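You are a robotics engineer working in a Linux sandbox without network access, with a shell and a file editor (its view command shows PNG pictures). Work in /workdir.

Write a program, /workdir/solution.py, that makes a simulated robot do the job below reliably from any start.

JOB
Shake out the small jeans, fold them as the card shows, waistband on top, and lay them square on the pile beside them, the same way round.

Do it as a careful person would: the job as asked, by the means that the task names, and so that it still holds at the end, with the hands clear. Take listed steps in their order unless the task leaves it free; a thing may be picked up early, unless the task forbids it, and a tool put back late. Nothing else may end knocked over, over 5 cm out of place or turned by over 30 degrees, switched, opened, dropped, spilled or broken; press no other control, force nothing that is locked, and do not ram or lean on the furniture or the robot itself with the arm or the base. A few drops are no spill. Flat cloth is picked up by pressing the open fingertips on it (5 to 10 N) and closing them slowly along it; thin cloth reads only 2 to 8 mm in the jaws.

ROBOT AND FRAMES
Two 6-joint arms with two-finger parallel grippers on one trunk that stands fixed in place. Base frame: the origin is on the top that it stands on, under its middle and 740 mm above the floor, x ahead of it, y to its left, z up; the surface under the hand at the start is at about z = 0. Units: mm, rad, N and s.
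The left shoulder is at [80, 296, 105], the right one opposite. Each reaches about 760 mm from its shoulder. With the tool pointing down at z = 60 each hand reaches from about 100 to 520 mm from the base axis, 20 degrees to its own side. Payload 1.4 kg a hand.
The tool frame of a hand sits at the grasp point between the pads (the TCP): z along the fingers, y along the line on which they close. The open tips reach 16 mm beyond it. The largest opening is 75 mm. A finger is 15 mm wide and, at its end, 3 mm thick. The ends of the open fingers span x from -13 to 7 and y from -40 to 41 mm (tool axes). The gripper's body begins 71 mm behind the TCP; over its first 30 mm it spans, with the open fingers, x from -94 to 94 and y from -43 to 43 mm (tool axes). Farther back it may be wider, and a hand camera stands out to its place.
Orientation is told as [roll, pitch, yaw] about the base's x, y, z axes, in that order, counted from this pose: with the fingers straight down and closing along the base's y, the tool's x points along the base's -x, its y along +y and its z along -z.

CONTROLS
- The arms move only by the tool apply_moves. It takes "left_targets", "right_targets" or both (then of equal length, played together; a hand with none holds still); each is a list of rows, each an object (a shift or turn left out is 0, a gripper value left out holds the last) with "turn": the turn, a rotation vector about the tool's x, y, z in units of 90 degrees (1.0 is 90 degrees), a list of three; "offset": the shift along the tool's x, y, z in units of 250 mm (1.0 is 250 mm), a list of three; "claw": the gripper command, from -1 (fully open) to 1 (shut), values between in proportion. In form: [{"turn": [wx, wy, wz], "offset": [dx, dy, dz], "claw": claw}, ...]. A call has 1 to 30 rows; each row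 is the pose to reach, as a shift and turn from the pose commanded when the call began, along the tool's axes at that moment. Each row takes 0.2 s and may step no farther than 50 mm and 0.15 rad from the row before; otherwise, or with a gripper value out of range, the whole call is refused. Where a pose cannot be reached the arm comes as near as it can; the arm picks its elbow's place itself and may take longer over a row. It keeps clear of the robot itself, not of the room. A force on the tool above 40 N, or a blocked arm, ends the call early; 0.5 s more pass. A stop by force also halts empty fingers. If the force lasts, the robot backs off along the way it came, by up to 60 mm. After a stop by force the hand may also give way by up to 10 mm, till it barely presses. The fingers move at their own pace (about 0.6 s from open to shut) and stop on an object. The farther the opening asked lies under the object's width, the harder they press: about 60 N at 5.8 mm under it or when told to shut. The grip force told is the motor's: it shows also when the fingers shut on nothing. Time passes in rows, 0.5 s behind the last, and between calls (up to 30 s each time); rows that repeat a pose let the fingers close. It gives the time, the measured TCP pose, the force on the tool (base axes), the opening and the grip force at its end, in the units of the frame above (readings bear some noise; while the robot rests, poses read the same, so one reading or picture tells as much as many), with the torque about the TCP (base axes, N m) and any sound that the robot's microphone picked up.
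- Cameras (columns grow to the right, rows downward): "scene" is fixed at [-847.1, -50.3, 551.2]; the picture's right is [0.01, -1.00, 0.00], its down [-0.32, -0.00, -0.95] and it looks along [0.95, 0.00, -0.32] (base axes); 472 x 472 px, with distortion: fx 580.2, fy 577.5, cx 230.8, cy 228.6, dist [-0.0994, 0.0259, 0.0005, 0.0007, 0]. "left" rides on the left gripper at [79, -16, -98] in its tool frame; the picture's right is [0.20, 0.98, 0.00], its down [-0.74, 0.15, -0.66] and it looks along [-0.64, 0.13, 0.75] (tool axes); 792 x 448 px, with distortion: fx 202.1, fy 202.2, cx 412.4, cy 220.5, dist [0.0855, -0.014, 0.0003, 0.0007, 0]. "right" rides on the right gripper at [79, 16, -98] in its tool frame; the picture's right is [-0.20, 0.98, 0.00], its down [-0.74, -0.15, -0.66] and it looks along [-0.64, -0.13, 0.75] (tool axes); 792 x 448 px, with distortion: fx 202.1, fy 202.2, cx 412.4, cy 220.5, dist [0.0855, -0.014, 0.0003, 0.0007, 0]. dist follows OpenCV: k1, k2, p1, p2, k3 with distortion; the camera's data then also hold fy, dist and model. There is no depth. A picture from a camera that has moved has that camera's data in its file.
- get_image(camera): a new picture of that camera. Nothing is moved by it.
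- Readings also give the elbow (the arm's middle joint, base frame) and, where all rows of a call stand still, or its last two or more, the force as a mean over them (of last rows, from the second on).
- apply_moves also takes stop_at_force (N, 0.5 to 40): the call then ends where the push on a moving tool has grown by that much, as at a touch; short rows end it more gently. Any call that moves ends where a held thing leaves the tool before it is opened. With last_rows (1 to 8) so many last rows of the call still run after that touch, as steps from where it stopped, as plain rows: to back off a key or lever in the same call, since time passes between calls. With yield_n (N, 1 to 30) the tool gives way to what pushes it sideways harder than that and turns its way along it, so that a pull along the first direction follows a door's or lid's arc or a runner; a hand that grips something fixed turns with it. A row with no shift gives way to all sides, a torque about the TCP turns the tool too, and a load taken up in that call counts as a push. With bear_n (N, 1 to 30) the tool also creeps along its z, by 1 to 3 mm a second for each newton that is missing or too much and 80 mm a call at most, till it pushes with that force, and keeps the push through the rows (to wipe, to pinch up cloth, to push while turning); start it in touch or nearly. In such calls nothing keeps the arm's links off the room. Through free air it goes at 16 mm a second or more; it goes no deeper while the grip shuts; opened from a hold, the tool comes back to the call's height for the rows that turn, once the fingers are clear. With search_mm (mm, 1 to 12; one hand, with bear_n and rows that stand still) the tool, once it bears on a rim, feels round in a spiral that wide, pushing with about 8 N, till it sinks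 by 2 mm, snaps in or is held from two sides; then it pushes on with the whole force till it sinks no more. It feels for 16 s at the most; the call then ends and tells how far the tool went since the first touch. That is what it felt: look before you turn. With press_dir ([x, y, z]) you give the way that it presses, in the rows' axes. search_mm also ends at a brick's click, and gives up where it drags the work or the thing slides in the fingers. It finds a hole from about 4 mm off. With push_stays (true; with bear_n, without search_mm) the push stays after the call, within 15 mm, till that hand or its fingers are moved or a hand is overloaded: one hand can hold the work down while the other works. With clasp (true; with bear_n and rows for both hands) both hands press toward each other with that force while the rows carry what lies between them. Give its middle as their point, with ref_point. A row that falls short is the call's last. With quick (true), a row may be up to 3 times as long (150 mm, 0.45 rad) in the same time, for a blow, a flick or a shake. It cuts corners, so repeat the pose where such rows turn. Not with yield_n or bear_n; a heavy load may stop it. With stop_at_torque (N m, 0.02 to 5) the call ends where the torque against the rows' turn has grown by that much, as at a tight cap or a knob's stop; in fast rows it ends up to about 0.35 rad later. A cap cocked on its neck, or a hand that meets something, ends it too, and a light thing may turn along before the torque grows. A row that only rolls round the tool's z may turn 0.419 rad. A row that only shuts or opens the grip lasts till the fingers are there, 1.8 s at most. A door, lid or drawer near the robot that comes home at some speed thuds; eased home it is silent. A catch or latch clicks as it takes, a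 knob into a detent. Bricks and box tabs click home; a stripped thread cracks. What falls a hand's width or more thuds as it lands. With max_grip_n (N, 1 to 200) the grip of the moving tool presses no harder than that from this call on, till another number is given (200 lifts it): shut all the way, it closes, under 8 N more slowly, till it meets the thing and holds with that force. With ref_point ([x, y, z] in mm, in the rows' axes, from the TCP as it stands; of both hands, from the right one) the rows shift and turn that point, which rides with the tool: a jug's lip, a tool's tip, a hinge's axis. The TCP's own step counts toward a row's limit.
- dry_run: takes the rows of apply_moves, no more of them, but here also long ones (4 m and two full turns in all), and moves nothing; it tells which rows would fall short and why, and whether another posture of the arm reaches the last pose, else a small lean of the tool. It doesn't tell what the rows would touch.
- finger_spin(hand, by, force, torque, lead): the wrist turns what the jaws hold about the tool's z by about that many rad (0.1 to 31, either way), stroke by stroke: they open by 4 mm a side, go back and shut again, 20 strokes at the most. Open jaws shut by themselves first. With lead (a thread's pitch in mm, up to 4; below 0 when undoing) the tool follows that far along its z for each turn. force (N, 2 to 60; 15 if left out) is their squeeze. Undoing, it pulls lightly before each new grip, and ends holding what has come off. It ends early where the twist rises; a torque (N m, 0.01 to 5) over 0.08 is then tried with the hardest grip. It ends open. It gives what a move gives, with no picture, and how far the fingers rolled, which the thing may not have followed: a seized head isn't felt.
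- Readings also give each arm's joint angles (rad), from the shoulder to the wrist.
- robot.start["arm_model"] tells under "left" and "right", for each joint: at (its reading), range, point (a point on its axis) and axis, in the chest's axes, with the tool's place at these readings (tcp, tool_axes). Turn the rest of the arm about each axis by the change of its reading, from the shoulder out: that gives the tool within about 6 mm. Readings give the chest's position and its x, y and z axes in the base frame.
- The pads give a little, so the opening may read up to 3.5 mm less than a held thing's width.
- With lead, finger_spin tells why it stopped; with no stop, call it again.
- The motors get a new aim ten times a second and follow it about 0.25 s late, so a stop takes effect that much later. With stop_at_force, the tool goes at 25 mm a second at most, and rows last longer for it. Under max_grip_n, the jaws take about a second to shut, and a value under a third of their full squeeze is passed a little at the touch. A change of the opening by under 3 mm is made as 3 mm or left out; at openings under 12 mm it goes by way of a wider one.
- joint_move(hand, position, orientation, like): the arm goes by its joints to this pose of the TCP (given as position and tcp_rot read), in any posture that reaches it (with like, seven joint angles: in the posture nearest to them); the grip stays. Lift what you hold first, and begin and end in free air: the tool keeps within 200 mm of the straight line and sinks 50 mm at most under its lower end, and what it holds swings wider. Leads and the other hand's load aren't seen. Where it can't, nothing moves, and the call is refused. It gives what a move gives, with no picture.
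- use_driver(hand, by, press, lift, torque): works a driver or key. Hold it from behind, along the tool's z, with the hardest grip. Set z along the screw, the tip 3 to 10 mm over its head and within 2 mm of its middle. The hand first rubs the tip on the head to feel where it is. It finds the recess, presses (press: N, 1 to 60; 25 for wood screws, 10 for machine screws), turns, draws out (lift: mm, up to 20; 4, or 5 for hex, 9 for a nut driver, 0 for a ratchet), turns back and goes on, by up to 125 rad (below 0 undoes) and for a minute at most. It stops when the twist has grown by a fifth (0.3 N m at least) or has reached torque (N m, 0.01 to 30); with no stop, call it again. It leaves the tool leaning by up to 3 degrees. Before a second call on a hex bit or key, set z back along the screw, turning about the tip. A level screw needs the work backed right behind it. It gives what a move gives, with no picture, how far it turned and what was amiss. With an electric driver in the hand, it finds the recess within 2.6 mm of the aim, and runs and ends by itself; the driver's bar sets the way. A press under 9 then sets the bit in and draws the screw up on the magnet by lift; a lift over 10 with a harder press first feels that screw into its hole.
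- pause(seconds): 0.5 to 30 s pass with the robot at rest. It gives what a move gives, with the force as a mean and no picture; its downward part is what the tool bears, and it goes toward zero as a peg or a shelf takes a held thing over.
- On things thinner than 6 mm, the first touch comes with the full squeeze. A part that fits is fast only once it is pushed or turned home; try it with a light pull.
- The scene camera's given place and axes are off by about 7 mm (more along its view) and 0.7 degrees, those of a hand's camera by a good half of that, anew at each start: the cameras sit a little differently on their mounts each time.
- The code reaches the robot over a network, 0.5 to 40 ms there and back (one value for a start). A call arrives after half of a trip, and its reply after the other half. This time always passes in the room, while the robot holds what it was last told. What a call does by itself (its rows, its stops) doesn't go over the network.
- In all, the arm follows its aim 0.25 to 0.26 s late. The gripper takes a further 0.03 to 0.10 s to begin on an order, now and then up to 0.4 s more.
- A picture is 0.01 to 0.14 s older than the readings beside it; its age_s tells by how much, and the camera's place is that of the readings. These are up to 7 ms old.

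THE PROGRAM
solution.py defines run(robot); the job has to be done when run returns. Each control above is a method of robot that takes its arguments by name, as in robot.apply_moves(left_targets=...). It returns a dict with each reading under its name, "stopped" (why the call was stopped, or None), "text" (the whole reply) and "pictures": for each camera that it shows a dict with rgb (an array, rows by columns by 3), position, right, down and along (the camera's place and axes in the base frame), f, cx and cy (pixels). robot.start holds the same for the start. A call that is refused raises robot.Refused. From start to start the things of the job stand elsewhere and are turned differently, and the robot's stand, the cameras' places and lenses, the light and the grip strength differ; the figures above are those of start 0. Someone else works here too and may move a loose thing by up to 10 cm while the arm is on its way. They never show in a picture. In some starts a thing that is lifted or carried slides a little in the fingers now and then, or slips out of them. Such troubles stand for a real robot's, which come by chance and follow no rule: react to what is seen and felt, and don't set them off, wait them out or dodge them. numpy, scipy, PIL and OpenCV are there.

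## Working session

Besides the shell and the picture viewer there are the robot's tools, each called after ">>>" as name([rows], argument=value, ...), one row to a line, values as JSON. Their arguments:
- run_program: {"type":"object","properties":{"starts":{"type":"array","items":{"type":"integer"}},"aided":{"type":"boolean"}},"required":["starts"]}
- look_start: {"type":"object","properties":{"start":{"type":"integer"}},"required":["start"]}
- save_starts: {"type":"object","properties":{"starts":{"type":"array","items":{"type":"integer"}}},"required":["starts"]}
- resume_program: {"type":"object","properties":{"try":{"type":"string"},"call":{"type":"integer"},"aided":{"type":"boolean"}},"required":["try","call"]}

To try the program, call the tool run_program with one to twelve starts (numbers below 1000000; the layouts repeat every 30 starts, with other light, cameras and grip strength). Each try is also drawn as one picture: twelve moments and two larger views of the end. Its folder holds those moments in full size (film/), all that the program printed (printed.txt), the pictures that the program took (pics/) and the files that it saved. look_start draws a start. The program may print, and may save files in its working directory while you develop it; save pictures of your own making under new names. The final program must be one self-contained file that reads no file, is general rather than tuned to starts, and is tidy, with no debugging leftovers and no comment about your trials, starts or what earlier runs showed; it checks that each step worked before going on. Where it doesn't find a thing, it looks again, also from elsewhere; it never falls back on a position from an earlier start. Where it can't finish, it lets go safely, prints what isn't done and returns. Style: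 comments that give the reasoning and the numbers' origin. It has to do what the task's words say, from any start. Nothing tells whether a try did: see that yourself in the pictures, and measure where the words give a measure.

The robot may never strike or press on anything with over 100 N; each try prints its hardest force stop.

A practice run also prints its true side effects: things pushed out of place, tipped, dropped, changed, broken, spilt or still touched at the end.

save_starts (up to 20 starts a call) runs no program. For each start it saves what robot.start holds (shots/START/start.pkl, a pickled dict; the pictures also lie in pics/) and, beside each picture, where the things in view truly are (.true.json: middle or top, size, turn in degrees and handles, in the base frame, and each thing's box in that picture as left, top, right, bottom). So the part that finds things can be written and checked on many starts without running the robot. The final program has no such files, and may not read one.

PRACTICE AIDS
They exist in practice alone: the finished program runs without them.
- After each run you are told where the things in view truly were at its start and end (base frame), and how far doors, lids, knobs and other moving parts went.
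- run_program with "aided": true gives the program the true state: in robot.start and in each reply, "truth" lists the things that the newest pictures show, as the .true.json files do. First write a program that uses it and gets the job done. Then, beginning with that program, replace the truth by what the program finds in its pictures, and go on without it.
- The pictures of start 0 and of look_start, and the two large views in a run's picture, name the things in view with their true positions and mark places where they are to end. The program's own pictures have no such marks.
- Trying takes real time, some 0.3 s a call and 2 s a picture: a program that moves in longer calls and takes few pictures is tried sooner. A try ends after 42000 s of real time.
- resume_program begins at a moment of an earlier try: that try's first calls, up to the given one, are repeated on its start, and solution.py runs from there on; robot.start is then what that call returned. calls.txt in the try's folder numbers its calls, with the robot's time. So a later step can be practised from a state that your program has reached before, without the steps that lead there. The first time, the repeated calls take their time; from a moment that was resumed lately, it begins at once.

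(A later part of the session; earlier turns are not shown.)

```bash
cd /workdir/dev; cat dbg.py late.py e11.py
```

```text
import time, os, pickle
T0=time.time()
LOG=open('log.txt','w')
def log(*a):
    print(*a, file=LOG, flush=True)
CALLS=[0]; COST=[0]; SHOWN=['right']
def note(rig, tag, reply=None):
    CALLS[0]+=1
    if reply is not None:
        rig.truth=reply.get('truth') or getattr(rig,'truth',None)
        cam=list(reply['pictures'])[0]
        if cam in SIDES: CAMS.append(dict(reply['pictures'][cam],rgb=0,side=cam,joints=rig.joints(cam))); keep_cams(rig)
        t=[t for t in reply.get('truth') or [] if t['name']=='small jeans']
        log(CALLS[0],'pic',cam,*([{k:np.round(t[0][k]).astype(int).tolist() for k in ('top_z','own_corners','neck')}] if t else []))
        return
    L = rig.last
    log(CALLS[0], tag, 't', L['t'], 'wall', round(time.time()-T0), *[f"| tip {np.round(rig.tip(s)).astype(int).tolist()} F {np.round(rig.force(s),1).tolist()} w {rig.width(s)}" for s in SHOWN], L['stopped'] or '', *[l for l in L['text'].split('\n') if 'reach' in l or 'sound' in l or 'heard' in l])
def variant():
    return int(os.getcwd().split('start')[-1].split('_')[0])//30
def true_room(rig):
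    for t in rig.robot.start.get('truth') or []:
        if 'card' in t['name']:
            a=heading(np.radians(t['yaw'])); rig.room.card=(np.array(t['centre'][:2])-96.5*left_of(a),a)
        if 'folded' in t['name'] and t['centre'][2]>60:
            rig.room.pile=(np.array(t['centre'][:2]),heading(np.radians(t['yaw']+90)),123,98,77)
def jeans_truth(rig):
    return [t for t in (getattr(rig,'truth',None) or rig.robot.start['truth']) if t['name']=='small jeans'][0]
D=np.radians
VIEWS=dict(band=[-0.62,-0.4,0,-0.22,-0.25,1.9],left=[0.5,-0.4,0,-0.22,-0.25,1.9],right=[-0.35,-0.4,0,-0.22,-0.25,1.9],mid0=[0.19,-0.37,0.19,-0.15,-0.62,0.25],pile=[-0.67,0.48,-0.82,-0.52,-0.63,1.45],centre=[0.05,-0.4,0,-0.22,-0.25,1.9])
PARK_LEFT=np.array([-0.3,-0.25,-0.6,-1.75,0,0])
CAMS=[]
def keep_cams(rig):
    pickle.dump([(np.array(p['position']),{k:v for k,v in dict(moved(p,camera_error(p['side'],p['joints'],0.,0.,rig.mount[p['side']])),rgb=0).items() if k in('position','right','down','along','joints')}) for p in CAMS],open('cams.pkl','wb'))
def look(rig,name):
    rig.go('right',VIEWS[name],opening=14.); return rig.picture('right')
def heap_frame(rig):
    """maps layout-0 heap coordinates to this start's"""
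    t=[t for t in rig.robot.start['truth'] if t['name']=='small jeans'][0]
    a0,b0=np.array([241.,-387]),np.array([279.,-27]); a,b=np.array(t['own_corners'][0][:2]),np.array(t['neck'][:2])
    th=bearing(b-a)-bearing(b0-a0); Rz=turn_about(2,th)[:2,:2]
    return (lambda p: b+Rz@(np.array(p[:2])-b0)), th
def shifted(side,q,d): return np.clip(reach(side,tip_of(side,q)+d,wrist_angles(q)),Q_LOW,Q_HIGH)
def shake(rig, side, d=(0,0,-70), n=3):
    q=rig.aim[side]; low=shifted(side,q,np.array(d))
    rig.play({side:[low,low,q,q]*n+[q,q]},quick=True)
def report(side,q,tips,cost):
    log('plan cost',round(cost,1),'tip err',np.linalg.norm(tip_of(side,q)-tips,axis=1).round().astype(int).tolist())
def pinch(rig, side, q, opening=75., force=7., rows=5):
    """q[0] contact, q[1], q[2] above it"""
    low=shifted(side,q[0],22*UP); want=tip_of(side,low)
    rig.play({side:rig.way_to(side,q[2],opening=opening,floor=70)+[q[1],low,low]})
    off=np.zeros(6)
    for k in range(2):
        log('  hover err',(rig.tip(side)-want).round(1),'dq',np.degrees(rig.joints(side)-low).round(1))
        if np.linalg.norm((rig.tip(side)-want)[:2])<2.: break
        off+=0.8*(low-rig.joints(side)); rig.play({side:[low+off]*2})
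    P=lambda f:pressed(side,q[0]+off,-f*UP)
    rig.play({side:[shifted(side,q[0],10*UP)+off,q[0]+off,P(force-1.5)]})
    log('  contact err',(rig.tip(side)-tip_of(side,q[0])).round(1))
    J=lambda k:pressed(side,shifted(side,q[0],fk(side,q[0])[1][:,0]*0.7*(-1)**k)+off,-force*UP)
    try: rig.play({side:[(J(k),w) for k,w in enumerate(np.linspace(opening,0,rows+1)[1:])]+[P(force)]})
    except Trouble as e:
        log('  trouble',e); rig.play({side:[(P(force),0.),P(force+1)]})
    log('HELD',rig.width(side),'err',(rig.tip(side)-tip_of(side,q[0])).round(1))
    return rig.width(side)
LVIEWS=[[-0.6,-0.4,0,-0.22,0.25,-1.9],[-1.15,-0.4,0,-0.22,0.25,-1.9],[-1.2,-0.37,0.19,-0.15,0.62,-0.25],[-1.25,-0.45,0,-0.22,-0.25,1.9]]
def survey_left(rig,first,known):
    pics=[first]
    for q in LVIEWS:
        rig.go('left',q,opening=14.); pics.append(rig.picture('left'))
    calibrate(rig,'left',pics,known); rig.go('left',PARK_LEFT)
    pickle.dump((BIAS,SHIFT,rig.mount),open('cal.pkl','wb')); keep_cams(rig)
def survey(rig):
    first={s:dict(rig.robot.start['pictures'][s],joints=rig.joints(s),camera=s) for s in SIDES}
    rig.go('left',PARK_LEFT)
    pics=[first['right']]+[look(rig,n) for n in ('pile','right','mid0','left')]
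    pics=calibrate(rig,'right',pics)
    rig.go('right',VIEWS['right'],opening=14.)
    survey_left(rig,first['left'],pics and pics[2:] or ())
    return pics
def let_go(rig, side, q, w=40):
    rig.play({side:[(rig.aim[side],w)]*3+list(q)})
def route(rig, side, knots, step=45., lean=0.):
    """knots: rows of x,y,z,closing az,tilt,wx,wy,wz,slack; returns joint path and index of each knot"""
    knots=np.array(knots,float); pts=polyline(knots,step); idx=[int(np.abs(pts-k).sum(1).argmin()) for k in knots]
    q,c=rig.steer(side,pts[:,:3],facing(pts[:,3],pts[:,4]),pts[:,5:8],pts[:,8],free=True,lean=lean)
    R=fk(side,q)[1]; W=facing(pts[:,3],pts[:,4]); R=R@(np.eye(3) if R[0][:,1]@W[0][:,1]>0 else HALF_TURN)@turn_about(1,lean); log(' plan',round(c,1),'tip err',np.linalg.norm(tip_of(side,q)-pts[:,:3],axis=1)[idx].round().astype(int).tolist(),'x err',[int(np.degrees(np.arccos(min(1,abs(R[i][:,0]@W[i][:,0]))))) for i in idx],'tilt',[int(np.degrees(np.arctan2(R[i][:2,2]@heading(pts[i,3]),-R[i][2,2]))) for i in idx])
    return q,idx
def K(xy,z,az,tilt=0.,w=(4,.3,.3),slack=5.):
    return [xy[0],xy[1],z,az,D(tilt),*np.broadcast_to(w,3),slack]
def start_knots(g,z,az,tilt=0.):
    return [K(g,z,az,tilt,30,1),K(g,z+40,az,tilt,20,1),K(g,z+85,az,tilt,(4,1,1),4)]
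def near(a,b): return b+wrap(a-b)
def waist_truth(rig):
    t=jeans_truth(rig); return [np.array(c[:2]) for c in t['own_corners'][2:]+[t['neck']]]
def guarded(f):
    def run(robot):
        try: f(robot)
        except Exception:
            import traceback; log(traceback.format_exc()); print('crash')
    return run

def glide(rig, side, knots, step=45., grip=np.eye(3), start='aim', others=None, opening=12., tag=''):
    """knots: (tip, turn, weights, slack)"""
    pts=[np.r_[knots[0][0],np.broadcast_to(knots[0][2],3),knots[0][3]]]; turns=[knots[0][1]]; idx=[0]
    for a,b in zip(knots,knots[1:]):
        r=rotvec(a[1].T@b[1]); n=max(1,int(round(max(np.linalg.norm(np.subtract(b[0],a[0]))/step,np.linalg.norm(r)/.4))))
        pa,pb=pts[-1],np.r_[b[0],np.broadcast_to(b[2],3),b[3]]
        for k in np.arange(1,n+1)/n:
            p=pa+(pb-pa)*k; p[3:6]=pa[3:6]**(1-k)*pb[3:6]**k; pts.append(p); turns.append(a[1]@rotmat(r*k))
        idx.append(len(pts)-1)
    pts=np.array(pts); turns=np.array(turns)
    if isinstance(start,str): start=rig.aim[side]
    q,c=steer(rig.room,side,pts[:,:3],turns,pts[:,3:6],pts[:,6],start,rig.balls(OTHER[side]) if others is None else others,opening,grip)
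    R=fk(side,q)[1]@grip; COST[0]=c
    log(' plan',tag,side,round(c,1),'tip err',np.linalg.norm(tip_of(side,q)-pts[:,:3],axis=1)[idx].round().astype(int).tolist(),'axes err',[np.degrees(np.arccos(np.clip((R[i]*turns[i]).sum(0),-1,1))).round().astype(int).tolist() for i in idx])
    return q,idx
def snaps(rig,*cams):
    return [rig.picture(c) for c in cams or ('scene','left','right')]
def settle(rig,side,n=2,tol=2.5,tries=2):
    """trim the aim till the joints read what was asked"""
    want=rig.aim[side].copy()
    for k in range(tries):
        if np.linalg.norm(rig.tip(side)-tip_of(side,want))<tol: break
        rig.play({side:[rig.aim[side]+0.85*(want-rig.joints(side))]*n})
    return rig.aim[side]-want
def run_no():
    try: return int(os.getcwd().split('/')[-1][:3])
    except ValueError: return int(os.environ.get('RUN',0))
def watch(rig,side,target,place):
    """a posture whose camera looks at target from about place, target in the free upper part of the picture"""
    def cost(q):
        p,R=fk(side,q); c,A=camera_pose(side,p,R); d=A@unit(np.array(target,float)-c)
        return np.r_[(c-place)/60,(d-unit([0,-.45,1]))*10,A[0][2]*0+A[1][2]*2,max(25-rig.room.clearance(side,q,14.,rig.balls(OTHER[side]),85.,False),0)/3]
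    rng=np.random.default_rng(0); best=min((least_squares(cost,rng.uniform(Q_LOW,Q_HIGH)*.5+np.array([0,0,0,-.75,0,0]),bounds=(Q_LOW,Q_HIGH),max_nfev=60) for k in range(8)),key=lambda f:f.cost)
    log(' watch',best.cost.round(1),best.x.round(2),camera_pose(side,*fk(side,best.x))[0].round()); return best.x
def hook(rig,side,edge,out,d,layers,rest,opening=None,force=7.,cap=25.,tag='hook',lean=0.,flip=None,grip=np.eye(3)):
    """edge pinch: inner fingertip stays d inside the edge, the outer one sweeps the table. rest(R, tip) gives the knots that follow."""
    h=2.1*layers+1.5; az=bearing(out); W0=opening or min(75.,d+28.); I=at_height(edge-d*out,h)
    def at(w,F):
        th=min(np.arcsin(min(1,h/w)),D(cap)); R=facing(az,-th); return I+R[:,1]*w/2+UP*.5,R@F@turn_about(1,-lean)
    plans=[]
    for F in (np.eye(3),HALF_TURN) if flip is None else (flip,):
        p,R=at(W0,F); pe,Re=at(2.1*layers*1.5,F)
        plans.append((glide(rig,side,[(p+85*UP,R,(4,1,1),4),(p+40*UP,R,20,1),(p,R,30,1),(pe,Re,30,1),(pe+45*UP,Re,5,2)]+rest(F),start=None,tag=tag),COST[0],F))
    (q,i),_,F=min(plans,key=lambda a:a[1])
    ws=np.arange(W0,0,-8.)[1:]; poses=[at(max(w+3,2.1*layers*1.5),F) for w in ws]
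    qs,_=steer(rig.room,side,[a[0] for a in poses],[a[1] for a in poses],60,.5,q[i[2]],None,12.)
    rig.play({side:rig.way_to(side,q[0],opening=W0,floor=70)+[q[i[1]]]+[shifted(side,q[i[2]],22*UP)]*2})
    off=settle(rig,side,tol=2.); c=q[i[2]]
    rig.play({side:[shifted(side,c,10*UP)+off,c+off,pressed(side,c+off,-(force-1)*UP)]})
    log('  contact err',(rig.tip(side)-tip_of(side,c)).round(1)); rig.picture(side)
    J=lambda k,a:pressed(side,shifted(side,a,fk(side,a)[1][:,0]*0.7*(-1)**k)+off,-force*UP)
    rows=[(J(k,a),w) for k,(a,w) in enumerate(zip(qs,ws))]+[(J(len(qs),qs[-1]),0.),J(len(qs)+1,qs[-1])]
    try: rig.play({side:rows})
    except Trouble as e:
        log('  trouble',e); rig.play({side:[(rows[-2][0],0.),rows[-1]]})
    log('HELD',rig.width(side),'err',(rig.tip(side)-tip_of(side,qs[-1])).round(1)); rig.picture(side)
    return q[i[3]:],[k-i[3] for k in i[5:]]

def resumed(robot,name,aims,opening=(75.,14.)):
    rig=Rig(robot); d='/workdir/runs/'+name; b,sh,m=pickle.load(open(d+'/cal.pkl','rb')); BIAS.update(b); SHIFT.update(sh); rig.mount.update(m if isinstance(m,dict) else {'right':m})
    st=pickle.load(open('/workdir/shots/%d/start.pkl'%(int(name.split('start')[1])%30),'rb')); rig.first=st
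    import json
    class R: start={'truth':[t for c in ('scene','left','right') for t in json.load(open('/workdir/shots/%d/pics/000_%s.true.json'%(int(name.split('start')[1])%30,c)))['things']]}
    rig.robot=R; true_room(rig); rig.robot=robot
    for s,q,w in zip(SIDES,aims,opening):
        rig.opening[s]=w
        if 'fake' not in os.getcwd(): rig.aim[s]=np.array(q,float); rig.sent[s]=as_read(s,rig.aim[s])
    return rig

U=heading(D(-45)); V=heading(D(45)); RISE=D(33)
def UV(u,v,z): return at_height(u*U+v*V,z)
def H3(az): return at_height(heading(az),0)
def frame(z,x):
    z=unit(z); x=unit(x-(x@z)*z); return np.stack([x,np.cross(z,x),z],1)
def flip_for(out,l):
    return np.eye(3) if facing(bearing(out))[:2,0]@l>0 else HALF_TURN
def hand_free(rig,side):
    b,r=rig.balls(side); return b[4:],r[4:]
def truth3(rig):
    t=jeans_truth(rig); return [np.array(c,float) for c in t['own_corners'][2:]+[t['neck']]]
def both(rig,right,left,step=45.,opening=10.):
    """knots of both hands, played together"""
    P={s:[np.r_[k[0][0],np.broadcast_to(k[0][2],3),k[0][3]]] for s,k in zip(SIDES,(left,right))}; T={'left':[left[0][1]],'right':[right[0][1]]}; idx=[0]
    for j in range(1,len(right)):
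        seg={'left':left[j-1:j+1],'right':right[j-1:j+1]}
        n=max(1,int(round(max(max(np.linalg.norm(b[0]-a[0])/step,np.linalg.norm(rotvec(a[1].T@b[1]))/.4) for a,b in seg.values()))))
        for s,(a,b) in seg.items():
            pa,pb=P[s][-1],np.r_[b[0],np.broadcast_to(b[2],3),b[3]]; r=rotvec(a[1].T@b[1])
            for k in np.arange(1,n+1)/n:
                p=pa+(pb-pa)*k; p[3:6]=pa[3:6]**(1-k)*pb[3:6]**k; P[s].append(p); T[s].append(a[1]@rotmat(r*k))
        idx.append(len(P['left'])-1)
    Q={}; others=None
    for s in ('right','left'):
        p=np.array(P[s]); Q[s],c=steer(rig.room,s,p[:,:3],np.array(T[s]),p[:,3:6],p[:,6],rig.aim[s],others,opening)
        b,r=arm_balls(s,Q[s],opening); others=(b,r+ARM_MARGIN); R=fk(s,Q[s])[1]
        log(' plan both',s,round(c,1),'tip err',np.linalg.norm(tip_of(s,Q[s])-p[:,:3],axis=1)[idx].round().astype(int).tolist(),'axes err',[np.degrees(np.arccos(np.clip((R[i]*T[s][i]).sum(0),-1,1))).round().astype(int).tolist() for i in idx])
    return Q,idx
def part(Q,a,b): return {s:q[a:b+1] for s,q in Q.items()}
def shake2(rig,moves):
    rows={s:[] for s in SIDES}
    for s in SIDES:
        q=rig.aim[s]
        for d in moves: rows[s]+=[shifted(s,q,np.array(d,float))]*2+[q]*2
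        rows[s]+=[q,q]
    rig.play(rows,quick=True)
def band_outline(ch,centre,n):
    """the waistband's two corners as the silhouette shows them"""
    pts=ch.POINTS[ch.denim]
    for k in range(2):
        b=left_of(n); s,t=(pts-centre)@b,(pts-centre)@n; keep=(abs(s)<175)&(t>-70)&(t<45); s,t=s[keep],t[keep]
        bins=np.arange(-84,85,6.); top=np.array([t[abs(s-x)<3].max(initial=-70) for x in bins]); ok=top>-70
        fit=least_squares(lambda x:x[0]+x[1]*bins[ok]-top[ok],[0,0],loss='soft_l1',f_scale=2.).x
        centre=centre+n*fit[0]; n=unit(n-fit[1]*b)
    b=left_of(n); s,t=(pts-centre)@b,(pts-centre)@n; s=s[(abs(s)<175)&(t>-18)&(t<12)]; lo,hi=np.percentile(s,[.5,99.5])
    return centre+hi*b,centre+lo*b,n

def corner_up(rig,c,w,n,top,psi,s=20.,d=17.):
    g=at_height(c+s*w-d*n,0); az=bearing(n); loose=(.5,.5,.5)
    rest=lambda F:[(g+160*UP,frame(H3(az)*.3-UP,at_height(w,0)),loose,8),(g*.5+top*.5+60*UP,pointing((az+psi)/2,D(-25),D(50)),loose,15),(top,pointing(psi,D(15)),5,4)]
    q,i=hook(rig,'right',c+s*w,n,d,2,rest,tag='corner',flip=flip_for(n,w),cap=15.)
    rig.follow({'right':q}); shake(rig,'right',n=2)
def grab_flap(rig,top,psi,roll,aL):
    R=pointing(aL); h=H3(aL); guess=top-190*UP-40*H3(psi)
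    ql,_=glide(rig,'left',[(guess-150*h,R,5,4)],start=None,opening=75.,tag='ready'); rig.go('left',ql[0])
    for r in (0,-45,-90):
        if r<roll: break
        if r: q,_=glide(rig,'right',[(top,pointing(psi,D(15),D(r)),5,3)],tag='roll'); rig.follow({'right':q}); shake(rig,'right',n=1)
        snaps(rig,'scene','left'); B,A,N=truth3(rig); log('FLAP roll',r,'A',(A-rig.tip('right')).round(),'neck',(N-rig.tip('right')).round())
    g=A+14*unit(N-A)+22*h
    q,i=glide(rig,'left',[(g-85*h,R,8,2),(g,R,8,1)],30,opening=75.,tag='flap')
    rig.follow({'left':q[:1]}); off=settle(rig,'left'); snaps(rig,'left')
    rig.follow({'left':q+off},30); snaps(rig,'left')
    rig.play({'left':[(rig.aim['left'],0.)]}); log('HELD left',rig.width('left')); snaps(rig,'left')
    return rig.width('left')
def lay_flat(rig,psi,half=98.,ub=415.):
    r,l=rig.tip('right'),rig.tip('left'); Rr,Rl=(fk(s,rig.aim[s])[1] for s in ('right','left')); right=[(tip_of('right',rig.aim['right']),Rr,.3,5)]; left=[(tip_of('left',rig.aim['left']),Rl,.3,5)]
    vc=(rig.room.card[0]@V); w=(4,.3,.3)
    def add(c,az,dip,slope=0.,half=half,dipr=None,wt=w,roll=90):
        b=H3(D(az))*np.cos(D(slope))-UP*np.sin(D(slope))
        right.append((c-half*b,pointing(D(az-90),D(-(dip if dipr is None else dipr)),D(roll-slope)),wt,3)); left.append((c+half*b,pointing(D(az-90),D(-dip),D(-90-slope)) if slope<1 else pointing(D(-35),0,D(-45)),wt,3))
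    c1=UV(215,min(105,vc-120),530); add((r+l)/2*.4+c1*.6+UP*15,85,-5,40,half-8,roll=60); add(c1,78,5,half=half+5)
    add(UV(250,min(85,vc-130),370),72,25); add(UV(330,45,220),60,40,dipr=60); add(UV(ub-25,15,85),48,50,dipr=75); add(UV(ub,10,17),45,50,dipr=80,wt=(20,1,1))
    for K in (right,left): K.append((K[-1][0]+UV(22,0,25),K[-1][1],1,3)); K.append((K[-1][0]+UV(0,0,70),K[-1][1],.3,6))
    Q,i=both(rig,right,left)
    rig.follow(part(Q,0,i[2]),35); snaps(rig,'scene'); shake2(rig,[(0,0,-70)]*2+[UV(70,0,-20)]); snaps(rig,'scene')
    rig.follow(part(Q,i[2],i[5]),35); rig.follow(part(Q,i[5],i[6]),25); log('lay err',*[(rig.tip(s)-tip_of(s,rig.aim[s])).round() for s in SIDES]); snaps(rig,'scene','right')
    rig.play({s:[(rig.aim[s],45.)]*3+list(Q[s][i[6]+1:]) for s in SIDES})
def halve(rig,cl,cr,l,d=22.,s=22.,over=5.):
    b=unit(cr-cl); az=bearing(-b); cl=cl-.25*s*b; cr=cr+.25*s*b; g=cl+s*l+d*b; e=cr+s*l-(d-over)*b; M=lambda k,z:at_height(g+(e-g)*k,z); firm=(8,.3,.3)
    rest=lambda F:[(M(.2,80),facing(az,0)@F,firm,5),(M(.55,95),facing(az,D(15))@F,firm,5),(M(.9,55),facing(az,D(30))@F,firm,4),(M(1,18),facing(az,D(35))@F,(20,2,2),2),
                   (M(1,32)+at_height(12*b,0),facing(az,D(35))@F,5,2),(M(1,55)+at_height(40*b,0),facing(az,D(35))@F,3,3),(M(1,110)+at_height(45*b,0),facing(az,D(25))@F,1,5)]
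    q,i=hook(rig,'right',cl+s*l,-b,d,2,rest,tag='halve')
    rig.follow({'right':q[:i[3]+1]},30); snaps(rig,'right'); rig.play({'right':[(q[i[3]],20.),(q[i[4]],38.),(q[i[4]],38.)]+list(q[i[4]+1:])})
HIGH=np.array([330,-260,650.])
def corners(rig,c,b,l,d=30.,s=38.,skew=D(30)):
    out=-b*np.cos(skew)+l*np.sin(skew); F=flip_for(out,l); g=at_height(c+s*l+d*b,0); az=D(-10)
    rest=lambda F:[(g+150*UP+at_height(l*30,0),frame(at_height(b*.3-l*.5,-1),at_height(l,-.3)),.5,8),((g+HIGH)/2+30*UP,pointing(az,D(-10)),.5,12),(HIGH,pointing(az,RISE),3,5)]
    q,i=hook(rig,'right',c+s*l-.3*s*b,out,d,4,rest,tag='corners',flip=F)
    rig.follow({'right':q})
def top_grip(az,slope=D(50)):
    b=H3(az)*np.cos(slope)-UP*np.sin(slope); e=H3(az)*np.sin(slope)+UP*np.cos(slope); return b,e,pointing(az+np.pi,slope-np.pi/2)
def ridge(rig,g,n,H1,az1,lean=D(25)):
    out=near(bearing(-n),az1); C=lambda k,dip:pointing(out+(az1-out)*k,D(-dip)); ax=(4,2,2); mid=lambda k:g+(H1[:2]-g)*k
    q,i=glide(rig,'right',[(at_height(g,6),C(0,90),30,1),(at_height(g,45),C(0,90),20,1),(at_height(g,90),C(0,85),(4,1,1),4),(at_height(mid(.2),170),C(.1,78),ax,4),
        (at_height(mid(.6),H1[2]),C(.55,62),ax,8),(H1,C(1,55),10,2)],start=None,grip=turn_about(1,lean),tag='ridge',others=arm_balls('left',PARK_LEFT))
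    b,e,R=top_grip(az1); o=arm_balls('right',q[-1],10.)
    ql,_=glide(rig,'left',[(H1+52*b+110*e,R,3,5)],start=None,opening=75.,others=o,tag='ready'); rig.go('left',ql[0])
    w=pinch(rig,'right',q,70.); rig.follow({'right':q},35)
    return w
def take_band(rig,az,s=55.,deep=10.):
    snaps(rig); r=rig.tip('right'); B,A,N=truth3(rig); m=(A+B)/2
    if m[2]>100:
        d=m-N; log('BOOK apart',np.linalg.norm(A-B).round(),'az',np.degrees(bearing(m-r)-az).round(),'slope',np.degrees(np.arctan2(-d[2],np.hypot(*d[:2]))).round(),'corners',[np.round([(k-r)@a for a in top_grip(az)[:2]]).tolist() for k in (B,A,N)])
        az=az+np.clip(wrap(bearing(m-r)-az),-.6,.6)
    b,e,R=top_grip(az); g=r+s*b-deep*e
    q,i=glide(rig,'left',[(g+60*e,R,5,2),(g,R,10,1)],30,opening=75.,others=hand_free(rig,'right'),tag='band')
    rig.follow({'left':q[:1]}); off=settle(rig,'left'); snaps(rig,'left')
    rig.follow({'left':q+off},30)
    rig.play({'left':[(rig.aim['left'],0.)]}); log('HELD left',rig.width('left')); snaps(rig,'left','right')
    p,Rr=fk('right',rig.aim['right']); tip=tip_of('right',rig.aim['right'])
    q,i=glide(rig,'right',[(tip-30*Rr[:,2],Rr,1,3),(tip-40*H3(az)+40*UP+80*H3(az-np.pi/2),pointing(az-.5,D(-25)),.2,8),(np.array([330,-330,330.]),pointing(D(10),0),.3,20)],others=hand_free(rig,'left'),tag='back')
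    rig.play({'right':[(rig.aim['right'],40.)]}); rig.follow({'right':q})
    return az
def take_seam(rig,az1,az=D(10),H2=np.array([400,-235,450.]),down=42.,deep=0.):
    l=tip_of('left',rig.aim['left']); R0=fk('left',rig.aim['left'])[1]; top=pointing(az-np.pi/2,D(-25),-np.pi/2); h=H3(az); R=pointing(az,RISE)
    qr,_=glide(rig,'right',[(H2-110*h-110*UP+130*H3(az-np.pi/2),pointing(az-.5,D(15)),1,6)],start=None,opening=75.,tag='aside',others=arm_balls('left',PARK_LEFT)); rig.go('right',qr[0])
    q,i=glide(rig,'left',[(l+30*UP,R0,1,5),((l+H2)/2+50*UP,pointing(az-np.pi/2,D(-35),D(-45)),.5,10),(H2,top,(20,2,2),2)],tag='turn')
    rig.follow({'left':q},35); shake(rig,'left',n=1); settle(rig,'left'); snaps(rig)
    B,A,N=truth3(rig); l=rig.tip('left'); m=(A+B)/2; log('TOWEL',[(k-l).round() for k in (B,A,N)],'az',np.degrees(bearing(N-m)-az).round())
    g=l+deep*h-down*UP+6*H3(az-np.pi/2); z=R[:,2]
    q,i=glide(rig,'right',[(g-105*h-45*UP,R,3,2),(g-40*z,R,8,2),(g,R,20,1)],30,opening=65.,others=hand_free(rig,'left'),tag='seam')
    rig.opening['right']=65.; rig.follow({'right':q[:1]}); off=settle(rig,'right'); snaps(rig)
    rig.follow({'right':q+off},30); snaps(rig,'right'); rig.play({'right':[(rig.aim['right'],0.)]}); log('HELD right',rig.width('right')); snaps(rig,'right','left')
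    Rl=fk('left',rig.aim['left'])[1]; l=tip_of('left',rig.aim['left'])
    q,i=glide(rig,'left',[(l-30*Rl[:,2]+15*UP,Rl,3,2),(l-130*Rl[:,2]+20*UP,Rl,.3,10),(np.array([230,40,520.]),pointing(D(-50)),.1,30)],others=hand_free(rig,'right'),tag='off')
    rig.play({'left':[(rig.aim['left'],45.)]}); rig.follow({'left':q})
    q,i=glide(rig,'right',[(g+20*UP,R,1,5),(HIGH,pointing(D(-10),RISE),3,5)],tag='high'); rig.follow({'right':q})
def zlay(rig,w=-5.,hem=-10.,below=25.,lean=RISE,length=608.):
    m,v=rig.room.pile[:2]; top=rig.room.pile[4]; u=-left_of(v); az=bearing(u); T=lambda t,z,s=0:at_height(m+v*t+u*(w+s),top+z); hang=length-below; rad=230-below
    C=lambda roll=0:pointing(az,0,D(roll)); W=(4,20,4); r=tip_of('right',rig.aim['right'])
    rig.go('left',watch(rig,'left',(400,-380,330),np.array([190,20,470.])),opening=14.); snaps(rig,'scene','left'); shake(rig,'right',n=3); snaps(rig,'scene','left')
    arc=lambda a:(T(-112+rad*np.sin(D(a)),24+rad*np.cos(D(a))),pointing(az,D(-22*a/90),D(-a*.9)),(3,6,3),1.5)
    K=[(r+10*UP,pointing(D(-10)),.3,8),(T(hem-15,hang+25),C(),W,2),(T(hem+10,hang-10),C(),W,2),(T(135,hang-(115-hem)-5),C(),W,2),
       (T(20,hang-(115-hem)-75),C(10),W,2),(T(-135,rad+24),C(10),W,2),arc(15),arc(40),arc(65),arc(86)]
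    back=-(K[-1][1]@turn_about(1,-lean))[:,2]
    K+=[(K[-1][0]+back*70+8*UP,K[-1][1],(5,2,2),2),(K[-1][0]+back*100+90*UP,K[-1][1],.3,5)]
    q,i=glide(rig,'right',K,tag='zlay',grip=turn_about(1,lean))
    rig.follow({'right':q[:i[1]+1]},35); off=settle(rig,'right'); snaps(rig,'scene','left')
    rig.follow({'right':q[i[1]:i[3]+1]+off},25); snaps(rig,'scene','left')
    fade=np.linspace(1,.6,i[5]-i[3]+1)[:,None]; rig.follow({'right':q[i[3]:i[5]+1]+off*fade},30); snaps(rig,'scene','left')
    fade=np.linspace(.6,.2,i[9]-i[5]+1)[:,None]; rig.follow({'right':q[i[5]:i[9]+1]+off*fade},25); snaps(rig,'right'); log('end err',(rig.tip('right')-tip_of('right',q[i[9]])).round(1))
    rig.play({'right':[(rig.aim['right'],35.)]}); rig.follow({'right':q[i[9]:]+off*.2},25); snaps(rig,'left')

side='right'; loose=(.6,.1,.2)
def peel(rig,H,th):
    g=H([317,-105]); a=th+D(102); c=H([190,-90]); e=H([215,-400])
    q,i=route(rig,side,start_knots(g,6,a)+[K(c,300,a,0,loose,10),K((c+e)/2,220,a-.6,0,loose,15),K(e,45,a-1.2,0,loose,10),K(e,130,a-1.2,0,loose,15)])
    pinch(rig,side,q); rig.follow({side:q[:i[-2]+1]},40); let_go(rig,side,q[i[-2]+1:],50)
def band_of(rig):
    t=jeans_truth(rig); c=np.array(t['own_corners'][2][:2]); neck=np.array(t['neck'][:2]); w=unit(neck-c); n=-left_of(w)
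    w=unit(neck+10*n-c); return c,w,-left_of(w)
@guarded
def run(robot):
    rig = Rig(robot); true_room(rig); N=variant()%12; fake='fake' in os.getcwd()
    survey(rig); H,th=heap_frame(rig)
    peel(rig,H,th); look(rig,'left'); SHOWN[:]=SIDES
    top=np.array([250,-120,650.]); psi=D(-15)
    corner_up(rig,*band_of(rig),top,psi)
    if fake: jeans_truth(rig).update(own_corners=[top,top,top,top+[-45,-10,-190]],neck=top+[-30,-30,-115])
    if grab_flap(rig,top,psi,(-90,-45,0)[N%3],D((-45,-20)[N//3%2]))<1: return
    lay_flat(rig,psi); rig.go('left',PARK_LEFT); pic=look(rig,'band')
    B,A,neck=truth3(rig); log('BAND',np.linalg.norm(A-B).round())
    if fake: cl,cr,n=UV(420,127,0)[:2],UV(420,-107,0)[:2],U
    else: cl,cr,n=band_outline(Chart(pic,5.),(A+B)[:2]/2,-left_of(unit((A-B)[:2])))
    log('OUTLINE',cl.round(),cr.round(),np.linalg.norm(cl-cr).round(),np.degrees(bearing(n)).round())
    if np.linalg.norm(cl-cr)<190: return
    if N<6:
        halve(rig,cl,cr,-n); look(rig,'band'); B,A,neck=truth3(rig); log('HALVED',((A-B)[:2]@left_of(n)).round(),((A-B)[:2]@n).round())
        corners(rig,cr,left_of(n),-n); below,w=25.,-8.
    else:
        az1=D(80); H1=np.array([270,-150,280.]); ridge(rig,(cl+cr)/2-14*n,n,H1,az1)
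        if fake: jeans_truth(rig).update(own_corners=[H1,H1,H1+[0,70,-90],H1+[20,70,-90]],neck=H1)
        az1=take_band(rig,az1); take_seam(rig,az1); below,w=50.,20.
    zlay(rig,w,below=below); look(rig,'pile'); snaps(rig,'scene'); t=jeans_truth(rig); log('END',t)
```

```bash
cd /workdir/dev; cat vis.py see.py cal.py fake.py mk.sh grid.py upright.py; cat e10.py
```

```text
# ---------------------------------------------------------------- camera geometry
def axes_of(pic):
    return np.array([pic["right"], pic["down"], pic["along"]], float)


def project(pic, points):
    c = (np.asarray(points, float) - pic["position"]) @ axes_of(pic).T
    depth = c[..., 2]
    x, y = c[..., 0] / np.maximum(depth, 1e-6), c[..., 1] / np.maximum(depth, 1e-6)
    k1, k2, p1, p2, k3 = pic["dist"]
    r2 = x * x + y * y
    g = 1 + r2 * (k1 + r2 * (k2 + r2 * k3))
    u = pic["f"] * (x * g + 2 * p1 * x * y + p2 * (r2 + 2 * x * x)) + pic["cx"]
    v = pic["fy"] * (y * g + p1 * (r2 + 2 * y * y) + 2 * p2 * x * y) + pic["cy"]
    bad = (depth < 1) | (r2 > 4.4)
    return np.stack([np.where(bad, -1e4, u), np.where(bad, -1e4, v)], -1)


def rays(pic, pixels):
    K = np.array([[pic["f"], 0, pic["cx"]], [0, pic["fy"], pic["cy"]], [0, 0, 1]])
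    n = cv2.undistortPointsIter(np.asarray(pixels, float).reshape(-1, 1, 2), K, np.array(pic["dist"], float),
                                None, None, (cv2.TERM_CRITERIA_COUNT, 20, 0)).reshape(-1, 2)
    return np.c_[n, np.ones(len(n))] @ axes_of(pic)


def on_plane(pic, pixels, z):
    d = rays(pic, pixels)
    return pic["position"] + d * ((z - pic["position"][2]) / d[:, 2])[:, None]

# What the hand hides of the right camera's picture with the jaws nearly shut (pixels).
HAND_OUTLINE = np.array([(390, 196), (430, 180), (508, 280), (526, 330), (562, 328), (562, 448), (284, 448), (284, 360),
                         (330, 328), (334, 293)])


class Chart:
    """The work area seen from above, at 2 mm a cell: rows run along x, columns along y."""
    CELL, LOW, HIGH = 2.0, np.array([-60.0, -760.0]), np.array([760.0, 420.0])
    POINTS = np.stack(np.meshgrid(np.arange(LOW[0], HIGH[0], CELL), np.arange(LOW[1], HIGH[1], CELL), indexing="ij"), -1)

    def __init__(self, pic, z=6.0):
        rgb = cv2.GaussianBlur(pic["rgb"].astype(np.float32), (0, 0), 0.6)
        free = np.ones(rgb.shape[:2], np.uint8)
        cv2.fillPoly(free, [HAND_OUTLINE * [-1, 1] + [825, 0] if pic["camera"] == "left" else HAND_OUTLINE], 0)
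        free[[0, 1, -2, -1]] = free[:, [0, 1, -2, -1]] = 0
        uv = project(pic, np.dstack([self.POINTS, np.full(self.POINTS.shape[:2], z)])).astype(np.float32)
        self.rgb = cv2.remap(rgb, uv, None, cv2.INTER_LINEAR)
        self.seen = cv2.remap(free, uv, None, cv2.INTER_NEAREST) > 0
        self.seen &= np.linalg.norm(self.POINTS - pic["position"][:2], axis=-1) < 2.0 * pic["position"][2]
        blue = np.log((self.rgb[..., 2] + 8) / (self.rgb[..., 0] + 8))
        light = self.rgb.sum(-1)
        self.blue = blue - np.median(blue[self.seen & (light > np.percentile(light[self.seen], 70))])
        self.denim = self.seen & (ndimage.gaussian_filter(self.blue, 0.7) > 0.14)

    def at(self, layer, points):
        cells = (np.asarray(points) - self.LOW) / self.CELL
        return ndimage.map_coordinates(layer.astype(np.float32), np.moveaxis(cells, -1, 0), order=1)


HEM = 104.0


def find_hem(chart, near, out, within=60.0, turn=0.7):
    """Middle of a leg's end, the way it points, and how well it fits."""
    sign = np.where(chart.seen, np.where(chart.denim, 1.0, -1.0), 0.0)
    side = np.arange(-54, 6, 6.0)
    across = np.arange(-HEM / 2 + 4, HEM / 2 - 3, 6.0)
    rim = np.r_[np.c_[0 * across, across], np.c_[side[:-1], HEM / 2 - side[:-1] * 0.02], np.c_[side[:-1], -HEM / 2 + side[:-1] * 0.02]]
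    normal = np.r_[np.tile([1, 0], (len(across), 1)), np.tile([0, 1], (len(side) - 1, 1)), np.tile([0, -1], (len(side) - 1, 1))]
    probes = np.concatenate([rim + d * normal for d in (-9, -3, 3, 9)])
    want = np.repeat([1, 1, -1, -1], len(rim))
    centre, angle = np.asarray(near, float), out
    for step, reach_mm, reach_rad in ((5.0, within, turn), (1.0, 5.0, 0.1)):
        grid = np.arange(-reach_mm, reach_mm + 0.1, step)
        places = centre + np.stack(np.meshgrid(grid, grid), -1).reshape(-1, 2)
        angles = angle + np.arange(-reach_rad, reach_rad + 0.01, step / 50)
        fit = np.array([(chart.at(sign, places[:, None] + probes @ turn_about(2, a)[:2, :2].T) * want).mean(-1) for a in angles])
        i, j = np.unravel_index(fit.argmax(), fit.shape)
        centre, angle = places[j], angles[i]
    return centre, angle, fit.max()


# ------------------------------------------------------------------ calibration
# The hand lies degrees from where it is read, which is centimetres in a picture
# from 40 cm. The table's mottling must look the same from every posture; that
# gives the joints' hidden angles, and with them the true camera and fingertips.
def moved(pic, error):
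    """The picture with its camera shifted (mm) and turned (rad), both in base axes."""
    right, down, along = axes_of(pic) @ rotmat(error[3:]).T
    return dict(pic, position=pic["position"] + error[:3], right=right, down=down, along=along)


def camera_error(side, q, bias, shift, mount):
    """How a hand's camera lies off its told pose, with a further bias and shift on top of those known."""
    p0, R0 = as_read(side, q)
    p1, R1 = fk(side, q + bias)
    off = camera_pose(side, p1 + shift + R1 @ mount[:3], R1)[0] - camera_pose(side, p0, R0)[0]
    return np.r_[off, rotvec(R1 @ rotmat(mount[3:]) @ R0.T)]


def grain(chart):
    """The mottling of the bare table, and where it shows."""
    light = np.log(chart.rgb.sum(-1) + 20)
    bare = (chart.seen & (ndimage.gaussian_filter(light, 1) > np.percentile(light[chart.seen], 75) - 0.42)
            & (abs(ndimage.gaussian_filter(chart.blue, 1.5)) < 0.07))
    bare = cv2.erode(bare.astype(np.float32), np.ones((9, 9)))
    fine, broad = (cv2.GaussianBlur(light * bare, (0, 0), s) / (cv2.GaussianBlur(bare, (0, 0), s) + 1e-4) for s in (1.2, 4))
    spots = (fine - broad) * bare
    return np.clip(spots / (np.sqrt((spots ** 2).sum() / (bare.sum() + 1)) + 1e-6), -3, 3).astype(np.float32), bare


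def same_spots(a, b, search, half=20):
    """Pairs of places where two charts show the same patch of table."""
    pairs, wide = [], half + search
    for i in range(wide, a[0].shape[0] - wide, half):
        for j in range(wide, a[0].shape[1] - wide, half):
            patch = np.s_[i - half:i + half + 1, j - half:j + half + 1]
            if min(a[1][patch].mean(), b[1][patch].mean()) < 0.5:
                continue
            fit = cv2.matchTemplate(b[0][i - wide:i + wide + 1, j - wide:j + wide + 1], a[0][patch], cv2.TM_CCORR_NORMED)
            r, c = np.unravel_index(fit.argmax(), fit.shape)
            if fit[r, c] > 0.35 and 0 < r < 2 * search and 0 < c < 2 * search:
                peak = [(v[0] - v[2]) / (2 * (v[0] + v[2]) - 4 * v[1] - 1e-9) for v in (fit[r - 1:r + 2, c], fit[r, c - 1:c + 2])]
                pairs.append([Chart.POINTS[i, j], Chart.POINTS[i, j] + Chart.CELL * (np.array([r, c]) - search + peak)])
    return np.reshape(pairs, (-1, 2, 2))


def calibrate(rig, side, pics, known=()):
    """Find an arm's bias from pictures taken before any was known; returns them corrected, or None.

    The first picture is the one from the start. Corrected pictures of the other hand tie the two arms together.
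    """
    home = pics[0]["joints"]
    level = 4.0 if known else 1e-3
    spread = np.r_[1e-4, 0.008, 0.008, 0.05, 0.05, 0.05, level, level, 4.0, [2.0] * 3, [0.005] * 3]     # as the robot's data tell

    def model(x):
        # The fingertips are read nearly right where the arm starts, which ties the chart to the base.
        x = x * spread
        return x[:6], fk(side, home)[0] - fk(side, home + x[:6])[0] + x[6:9], x[9:]

    def corrected(x):
        return [moved(p, camera_error(side, p["joints"], *model(x))) for p in pics] + list(known)

    def gaps(x):
        now = corrected(x)
        return np.concatenate([hit(now[i], a) - hit(now[j], b) for i, j, a, b in links])

    def hit(pic, sight):
        d = sight @ axes_of(pic)
        return (pic["position"] - d * pic["position"][2] / d[:, 2:])[:, :2]

    def misfit(x, scale):
        g = gaps(x) / scale
        size = np.linalg.norm(g, axis=1, keepdims=True) + 1e-9
        return np.r_[0.5 * (g / size * np.sqrt(np.log1p(size ** 2))).ravel(), x]

    x = np.zeros(len(spread))
    for search, scales in ((32, (12.0, 4.0)), (10, (2.5,)), (5, (1.5,))):
        now = corrected(x)
        grains = [grain(Chart(p, 0.0)) for p in now]
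        links = []
        for i in range(len(now)):
            for j in range(min(i, len(pics))):
                pairs = same_spots(grains[i], grains[j], search)
                sights = [(np.c_[pairs[:, k], np.zeros(len(pairs))] - p["position"]) @ axes_of(p).T for k, p in enumerate((now[i], now[j]))]
                links.append((i, j, *sights))
        if sum(len(link[2]) for link in links) < 25:
            return None
        for scale in scales:
            x = least_squares(misfit, x, args=(scale,), max_nfev=30).x
    size = np.linalg.norm(gaps(x), axis=1)
    log('calibration', side, len(size), np.median(size).round(2), np.degrees(model(x)[0]).round(1), model(x)[1].round(1), (x * spread)[6:9].round(1), (model(x)[2] * ([1] * 3 + [57.3] * 3)).round(1))
    if np.median(size) > 4.0:
        return None
    now = corrected(x)
    BIAS[side], SHIFT[side], rig.mount[side] = model(x)
    return now[:len(pics)]
# kinematic stand-in for the robot: checks that the program runs, no cloth
import sys,os,pickle,json,runpy,time,numpy as np
st=int(sys.argv[1]); d=f'/workdir/tmp/fake_start{st}'; os.makedirs(d,exist_ok=True); os.chdir(d)
G=runpy.run_path('/workdir/solution.py')
OLD=runpy.run_path('/workdir/dev/base_v1.py')
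class Fake:
    class Refused(Exception): pass
    def __init__(s):
        s.start=pickle.load(open(f'/workdir/shots/{st%30}/start.pkl','rb')); T={}
        for c in('scene','left','right'):
            for t in json.load(open(f'/workdir/shots/{st%30}/pics/000_{c}.true.json'))['things']: T[t['name'],t['centre'][2]]=t
        s.start['truth']=list(T.values()); s.s=dict(s.start)
    def apply_moves(s,quick=False,**k):
        s.s=dict(s.s); txt=''
        for side in('left','right'):
            rows=k.get(side+'_targets')
            if not rows: continue
            p0=np.array(s.s[side+'_position']); R0=G['rpy'](*s.s[side+'_tcp_rot'])
            pp,RR=p0,R0; assert len(rows)<=30
            for i,r in enumerate(rows):
                p=p0+R0@np.array(r['offset'])*250; R=R0@G['rotmat'](np.array(r['turn'])*np.pi/2); q,m=OLD['ik'](side,p,R)
                if m<-0.02: txt+=f' reach {side} {i} {m:.2f}'
                k3=3 if quick else 1
                assert np.linalg.norm(p-pp)<=50*k3 and np.linalg.norm(G['rotvec'](RR.T@R))<=.15*k3,(i,np.linalg.norm(p-pp),np.linalg.norm(G['rotvec'](RR.T@R)))
                pp,RR=p,R
            g=1 if side=='right' else -1
            s.s[side+'_position']=p; s.s[side+'_tcp_rot']=G['Rotation'].from_matrix(R@G['TOOL_DOWN']).as_euler('xyz')
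            s.s[side+'_joint angles']=[g*q[0],q[1],0,q[2]+np.pi/2,q[3]+np.pi/2,g*q[4]+np.pi/2,g*q[5]]; s.s[side+'_gripper_width']=max(8,round(37.5*(1-r['claw'])))
            n=len(rows)
        s.s['t']=round(s.s['t']+n*.2+.5,1); s.s['text']=txt; return s.s
    def get_image(s,camera): return {'pictures':{camera:s.start['pictures'][camera]},'truth':s.start['truth']}
    def pause(s,seconds): return s.s
G['run'](Fake())
#!/bin/bash
# usage: mk.sh part1 part2 ... -> solution.py
cd /workdir/dev; cat "$@" > ../solution.py; python3 -m py_compile ../solution.py
# grid.py RUN "k1,k2,.." starts... : plan views (rows=starts, cols=k-th right picture) with truth marks. env O,S,B (box x0,x1,y0,y1),K,Z
exec(open('/workdir/dev/tools.py').read())
run=sys.argv[1]; ks=list(map(int,sys.argv[2].split(','))); S=float(os.environ.get('S',.55)); b=list(map(int,os.environ.get('B','40,520,-520,140').split(','))); X,Y=b[:2],b[2:]
rows=[]
for s in sys.argv[3:]:
    d=glob.glob(f'/workdir/runs/{run}_*start{s}')[0]; fs=[f for f in sorted(glob.glob(d+'/pics/*right.png')) if '/000_' not in f]; L=[l for l in open(d+'/log.txt') if 'pic right' in l]; r=[]
    for k in ks:
        if not -len(fs)<=k<len(fs): r.append(np.zeros((len(np.arange(X[1],X[0],-1/S)),len(np.arange(Y[1],Y[0],-1/S)),3),np.uint8)); continue
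        im=plan(load(fs[k]),z=float(os.environ.get('Z',10)),x=X,y=Y,s=S,grid=0); l=L[k]
        if '{' in l:
            t=eval(l[l.index('{'):])
            for q,c in zip(t['own_corners']+[t['neck']],[(0,255,0),(255,255,0),(0,0,255),(255,0,255),(0,255,255)]): mark(im,q,X,Y,S,c)
        cv2.putText(im,f'{s}:{k}',(5,16),0,.5,(0,0,255),2); r.append(im)
    rows.append(np.hstack(r))
K=int(os.environ.get('K',1))
while len(rows)%K: rows.append(rows[0]*0)
cv2.imwrite('/workdir/tmp/'+os.environ.get('O','a')+'.png',np.vstack([np.hstack(rows[i:i+K]) for i in range(0,len(rows),K)]))
# upright.py out cols scale files: re-project hand pictures to an upright virtual camera looking at a target (env T=x,y,z ; F focal ; WH)
exec(open('/workdir/dev/tools.py').read())
out,cols=sys.argv[1],int(sys.argv[2]); T=np.array(list(map(float,os.environ.get('T','280,-200,330').split(',')))); W,H=map(int,os.environ.get('WH','300,620').split(',')); S=float(os.environ.get('S',.85)); ims=[]
for f in sys.argv[3:]:
    if not os.path.exists(f): ims.append(np.zeros((H,W,3),np.uint8)); continue
    p=load(f); n=unit((T-p['position'])*[1,1,0]); r=np.cross(n,UP)
    a,b=np.meshgrid((np.arange(W)-W/2)/S,(H/2-np.arange(H))/S); uv=project(p,T+a[...,None]*r+b[...,None]*UP).astype(np.float32)
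    im=cv2.remap(p['rgb'][:,:,::-1],uv[...,0],uv[...,1],cv2.INTER_CUBIC)
    for z in range(0,701,100): y=int(H/2-(z-T[2])*S); cv2.line(im,(0,y),(12,y),(0,255,255)); cv2.putText(im,str(z),(14,y+4),0,.35,(0,255,255))
    cv2.putText(im,f.split('/')[-3].replace('_start',':')+' '+f.split('/')[-1][:5],(50,14),0,.45,(0,0,255)); ims.append(im)
while len(ims)%cols: ims.append(ims[0]*0)
cv2.imwrite('/workdir/tmp/'+out+'.png',np.vstack([np.hstack(ims[i:i+cols]) for i in range(0,len(ims),cols)]))

side='right'
AL=D(-64); LANE=heading(AL); W=np.array([140,50.]); P=lambda s,t=0:W+s*LANE+t*left_of(LANE)
firm=(8,.1,.2); loose=(.6,.1,.2)
def peel(rig,H,th,kind):
    g=H([317,-105]); a=th+D(102); c=H([190,-90])
    if kind==0: rest=[K(c,290,a,0,loose,10),K([60,-150],200,a,0,loose,15),K([-10,-140],70,a,0,loose,10),K([-10,-140],170,a,0,loose,15)]
    else:
        e=H([215,-400]); rest=[K(c,300,a,0,loose,10),K((c+e)/2,220,a-.6,0,loose,15),K(e,45,a-1.2,0,loose,10),K(e,130,a-1.2,0,loose,15)]
    q,i=route(rig,side,start_knots(g,6,a)+rest)
    pinch(rig,side,q); rig.follow({side:q[:i[-2]+1]},40); let_go(rig,side,q[i[-2]+1:],50)
def band_of(rig,k):
    t=jeans_truth(rig); c=np.array(t['own_corners'][2+k][:2]); neck=np.array(t['neck'][:2]); w=unit(neck-c); n=left_of(w)
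    n=n*np.sign(n@(c-np.array(t['centre'][:2]))); w=unit(neck+12*n-c); n=left_of(w)*np.sign(left_of(w)@n)
    return c,w,n
def spread(rig,k,s,kind):
    c,w,n=band_of(rig,k); g=c+w*s+n*6; az=bearing(n); hand=np.sign(left_of(n)@w)   # +1: the band runs to the left
    cl=near(AL if hand>0 else AL+np.pi,az); f=hand; log('spread',k,s,kind,'hand',hand)
    t1=-107+s+45
    top=[K((g+P(130))/2,400,(az+cl)/2,0,loose,15),K(P(130),665,cl,-f*60,firm,6),K(P(0),520,cl,-f*60,firm,6)]
    if kind==0: lay=[K(P(300,t1),170,cl,-f*40,firm),K(P(370,t1),70,cl,-f*40,firm),K(P(420,t1),20,cl,-f*30,(20,1,1),3)]
    if kind==1: lay=[K(P(290,130),200,cl,-f*40,firm),K(P(370,30),95,cl-.4,-f*35,firm),K(P(420,t1-10),20,cl-.4,-f*30,(20,1,1),3)]
    if kind==2: lay=[K(P(330,120),190,cl-.6,-f*30,firm),K(P(390,30),95,cl-1.2,-f*30,firm),K(P(420,t1-10),20,cl-1.2,-f*30,(20,1,1),3)]
    e=lay[-1]; out=heading(e[3])*f
    q,i=route(rig,side,start_knots(g,3,az)+top+lay+[K(e[:2]+out*20,55,e[3],-f*30),K(e[:2]+out*30,110,e[3],-f*30)],55)
    if pinch(rig,side,q,45.)<1: let_go(rig,side,q[1:3]); return
    rig.follow({side:q[:i[4]+1]}); shake(rig,side,n=2); rig.picture('scene')
    rig.follow({side:q[i[4]:i[6]+1]},40); rig.picture('scene'); rig.follow({side:q[i[6]:i[-3]+1]},35); let_go(rig,side,q[i[-3]+1:],30)
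def halve(rig):
    t=jeans_truth(rig); c1,c2,neck=waist_truth(rig)
    if (c2-c1)@left_of(LANE)<0: c1,c2=c2,c1
    b=unit(c2-c1); l=left_of(b); az=bearing(b); g=c1+30*l-4*b; e=c2+30*l-14*b; M=lambda k:g+(e-g)*k
    q,i=route(rig,side,start_knots(g,3,az)[:2]+[K(M(.2),80,az,0,firm),K(M(.55),95,az,-15,firm),K(M(.9),55,az,-25,firm),K(e,16,az,-25,(20,2,2),2),K(e+15*b,50,az,-25),K(e+25*b,110,az,-25)],35)
    pinch(rig,side,q,45.); rig.follow({side:q[:i[-3]+1]},30); let_go(rig,side,q[i[-3]+1:],25)
    return b
def lay_strip(rig,b):
    c1,c2,neck=waist_truth(rig); n=-left_of(b); c=(c1+c2)/2; g=c-38*b+n*(min(c1@n,c2@n)-c@n+4); az=bearing(n); cl=near(AL,az)
    q,i=route(rig,side,start_knots(g,4,az)+[K((g+W)/2,430,cl,-30,loose,15),K(P(-20),670,cl,-70,firm,6),K(P(30),595,cl,-70,firm,6),K(P(410),235,cl,-20,firm,4),
        K(P(340),200,cl,0,firm,3),K(P(250),130,cl,20,firm,3),K(P(190),26,cl,30,(20,2,2),2),K(P(170),60,cl,30),K(P(160),120,cl,30)],55)
    pinch(rig,side,q,45.); rig.follow({side:q[:i[4]+1]}); shake(rig,side,n=2); rig.picture('scene')
    rig.follow({side:q[i[4]:i[6]+1]},35); rig.picture('scene'); rig.picture('right'); rig.follow({side:q[i[6]:i[-3]+1]},35); let_go(rig,side,q[i[-3]+1:],30)
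def carry(rig,ch,tilt,depth):
    pts=ch.POINTS[ch.denim]; st=np.c_[(pts-W)@LANE,(pts-W)@left_of(LANE)]; st=st[(abs(st[:,1])<130)&(st[:,0]<460)&(st[:,0]>150)]
    end=np.percentile(st[:,0],99); sel=st[(st[:,0]>end-60)]; mid=np.percentile(sel[:,1],[2,98]); log('fold at',end,mid)
    az=AL+np.pi; g=P(end-depth,mid.mean()); m,v=rig.room.pile[:2]; cl=near(bearing(v),az); T=lambda t:m+v*t
    q,i=route(rig,side,start_knots(g,5+37*np.sin(D(tilt)),az,tilt)+[K(g-120*LANE,300,az,20,loose,10),K(g-60*LANE,490,az-.3,50,loose,15),K(T(-95),500,cl,60,firm),K(T(-50),450,cl,60,firm),K(T(120),300,cl,50,firm),
        K(T(30),255,cl,40,firm),K(T(-55),180,cl,35,firm),K(T(-100),108,cl,30,(20,1,1),2),K(T(-125),135,cl,30),K(T(-135),200,cl,30)],lean=D(25))
    pinch(rig,side,q,75.,9); rig.follow({side:q[:i[5]+1]}); rig.picture('scene'); rig.follow({side:q[i[5]:i[7]+1]},35); rig.picture('scene'); rig.follow({side:q[i[7]:i[-3]+1]},30); rig.picture('right'); let_go(rig,side,q[i[-3]+1:],45)
@guarded
def run(robot):
    rig = Rig(robot); true_room(rig); V=variant()%12
    survey(rig)
    H,th=heap_frame(rig)
    peel(rig,H,th,V%2); look(rig,'left')
    s,kind=[(100,0),(55,0),(15,0),(15,1),(15,2),(30,1)][V//2]
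    k=0
    for attempt in range(2):
        spread(rig,k,s,kind); look(rig,'centre')
        c1,c2,neck=waist_truth(rig); log('BAND',np.linalg.norm(c1-c2))
        if np.linalg.norm(c1-c2)>195: break
    b=halve(rig); look(rig,'centre')
    lay_strip(rig,b); look(rig,'left'); ch=Chart(look(rig,'centre'),12.)
    carry(rig,ch,*[(0,5),(15,8),(25,12)][V%3]); look(rig,'pile')
```

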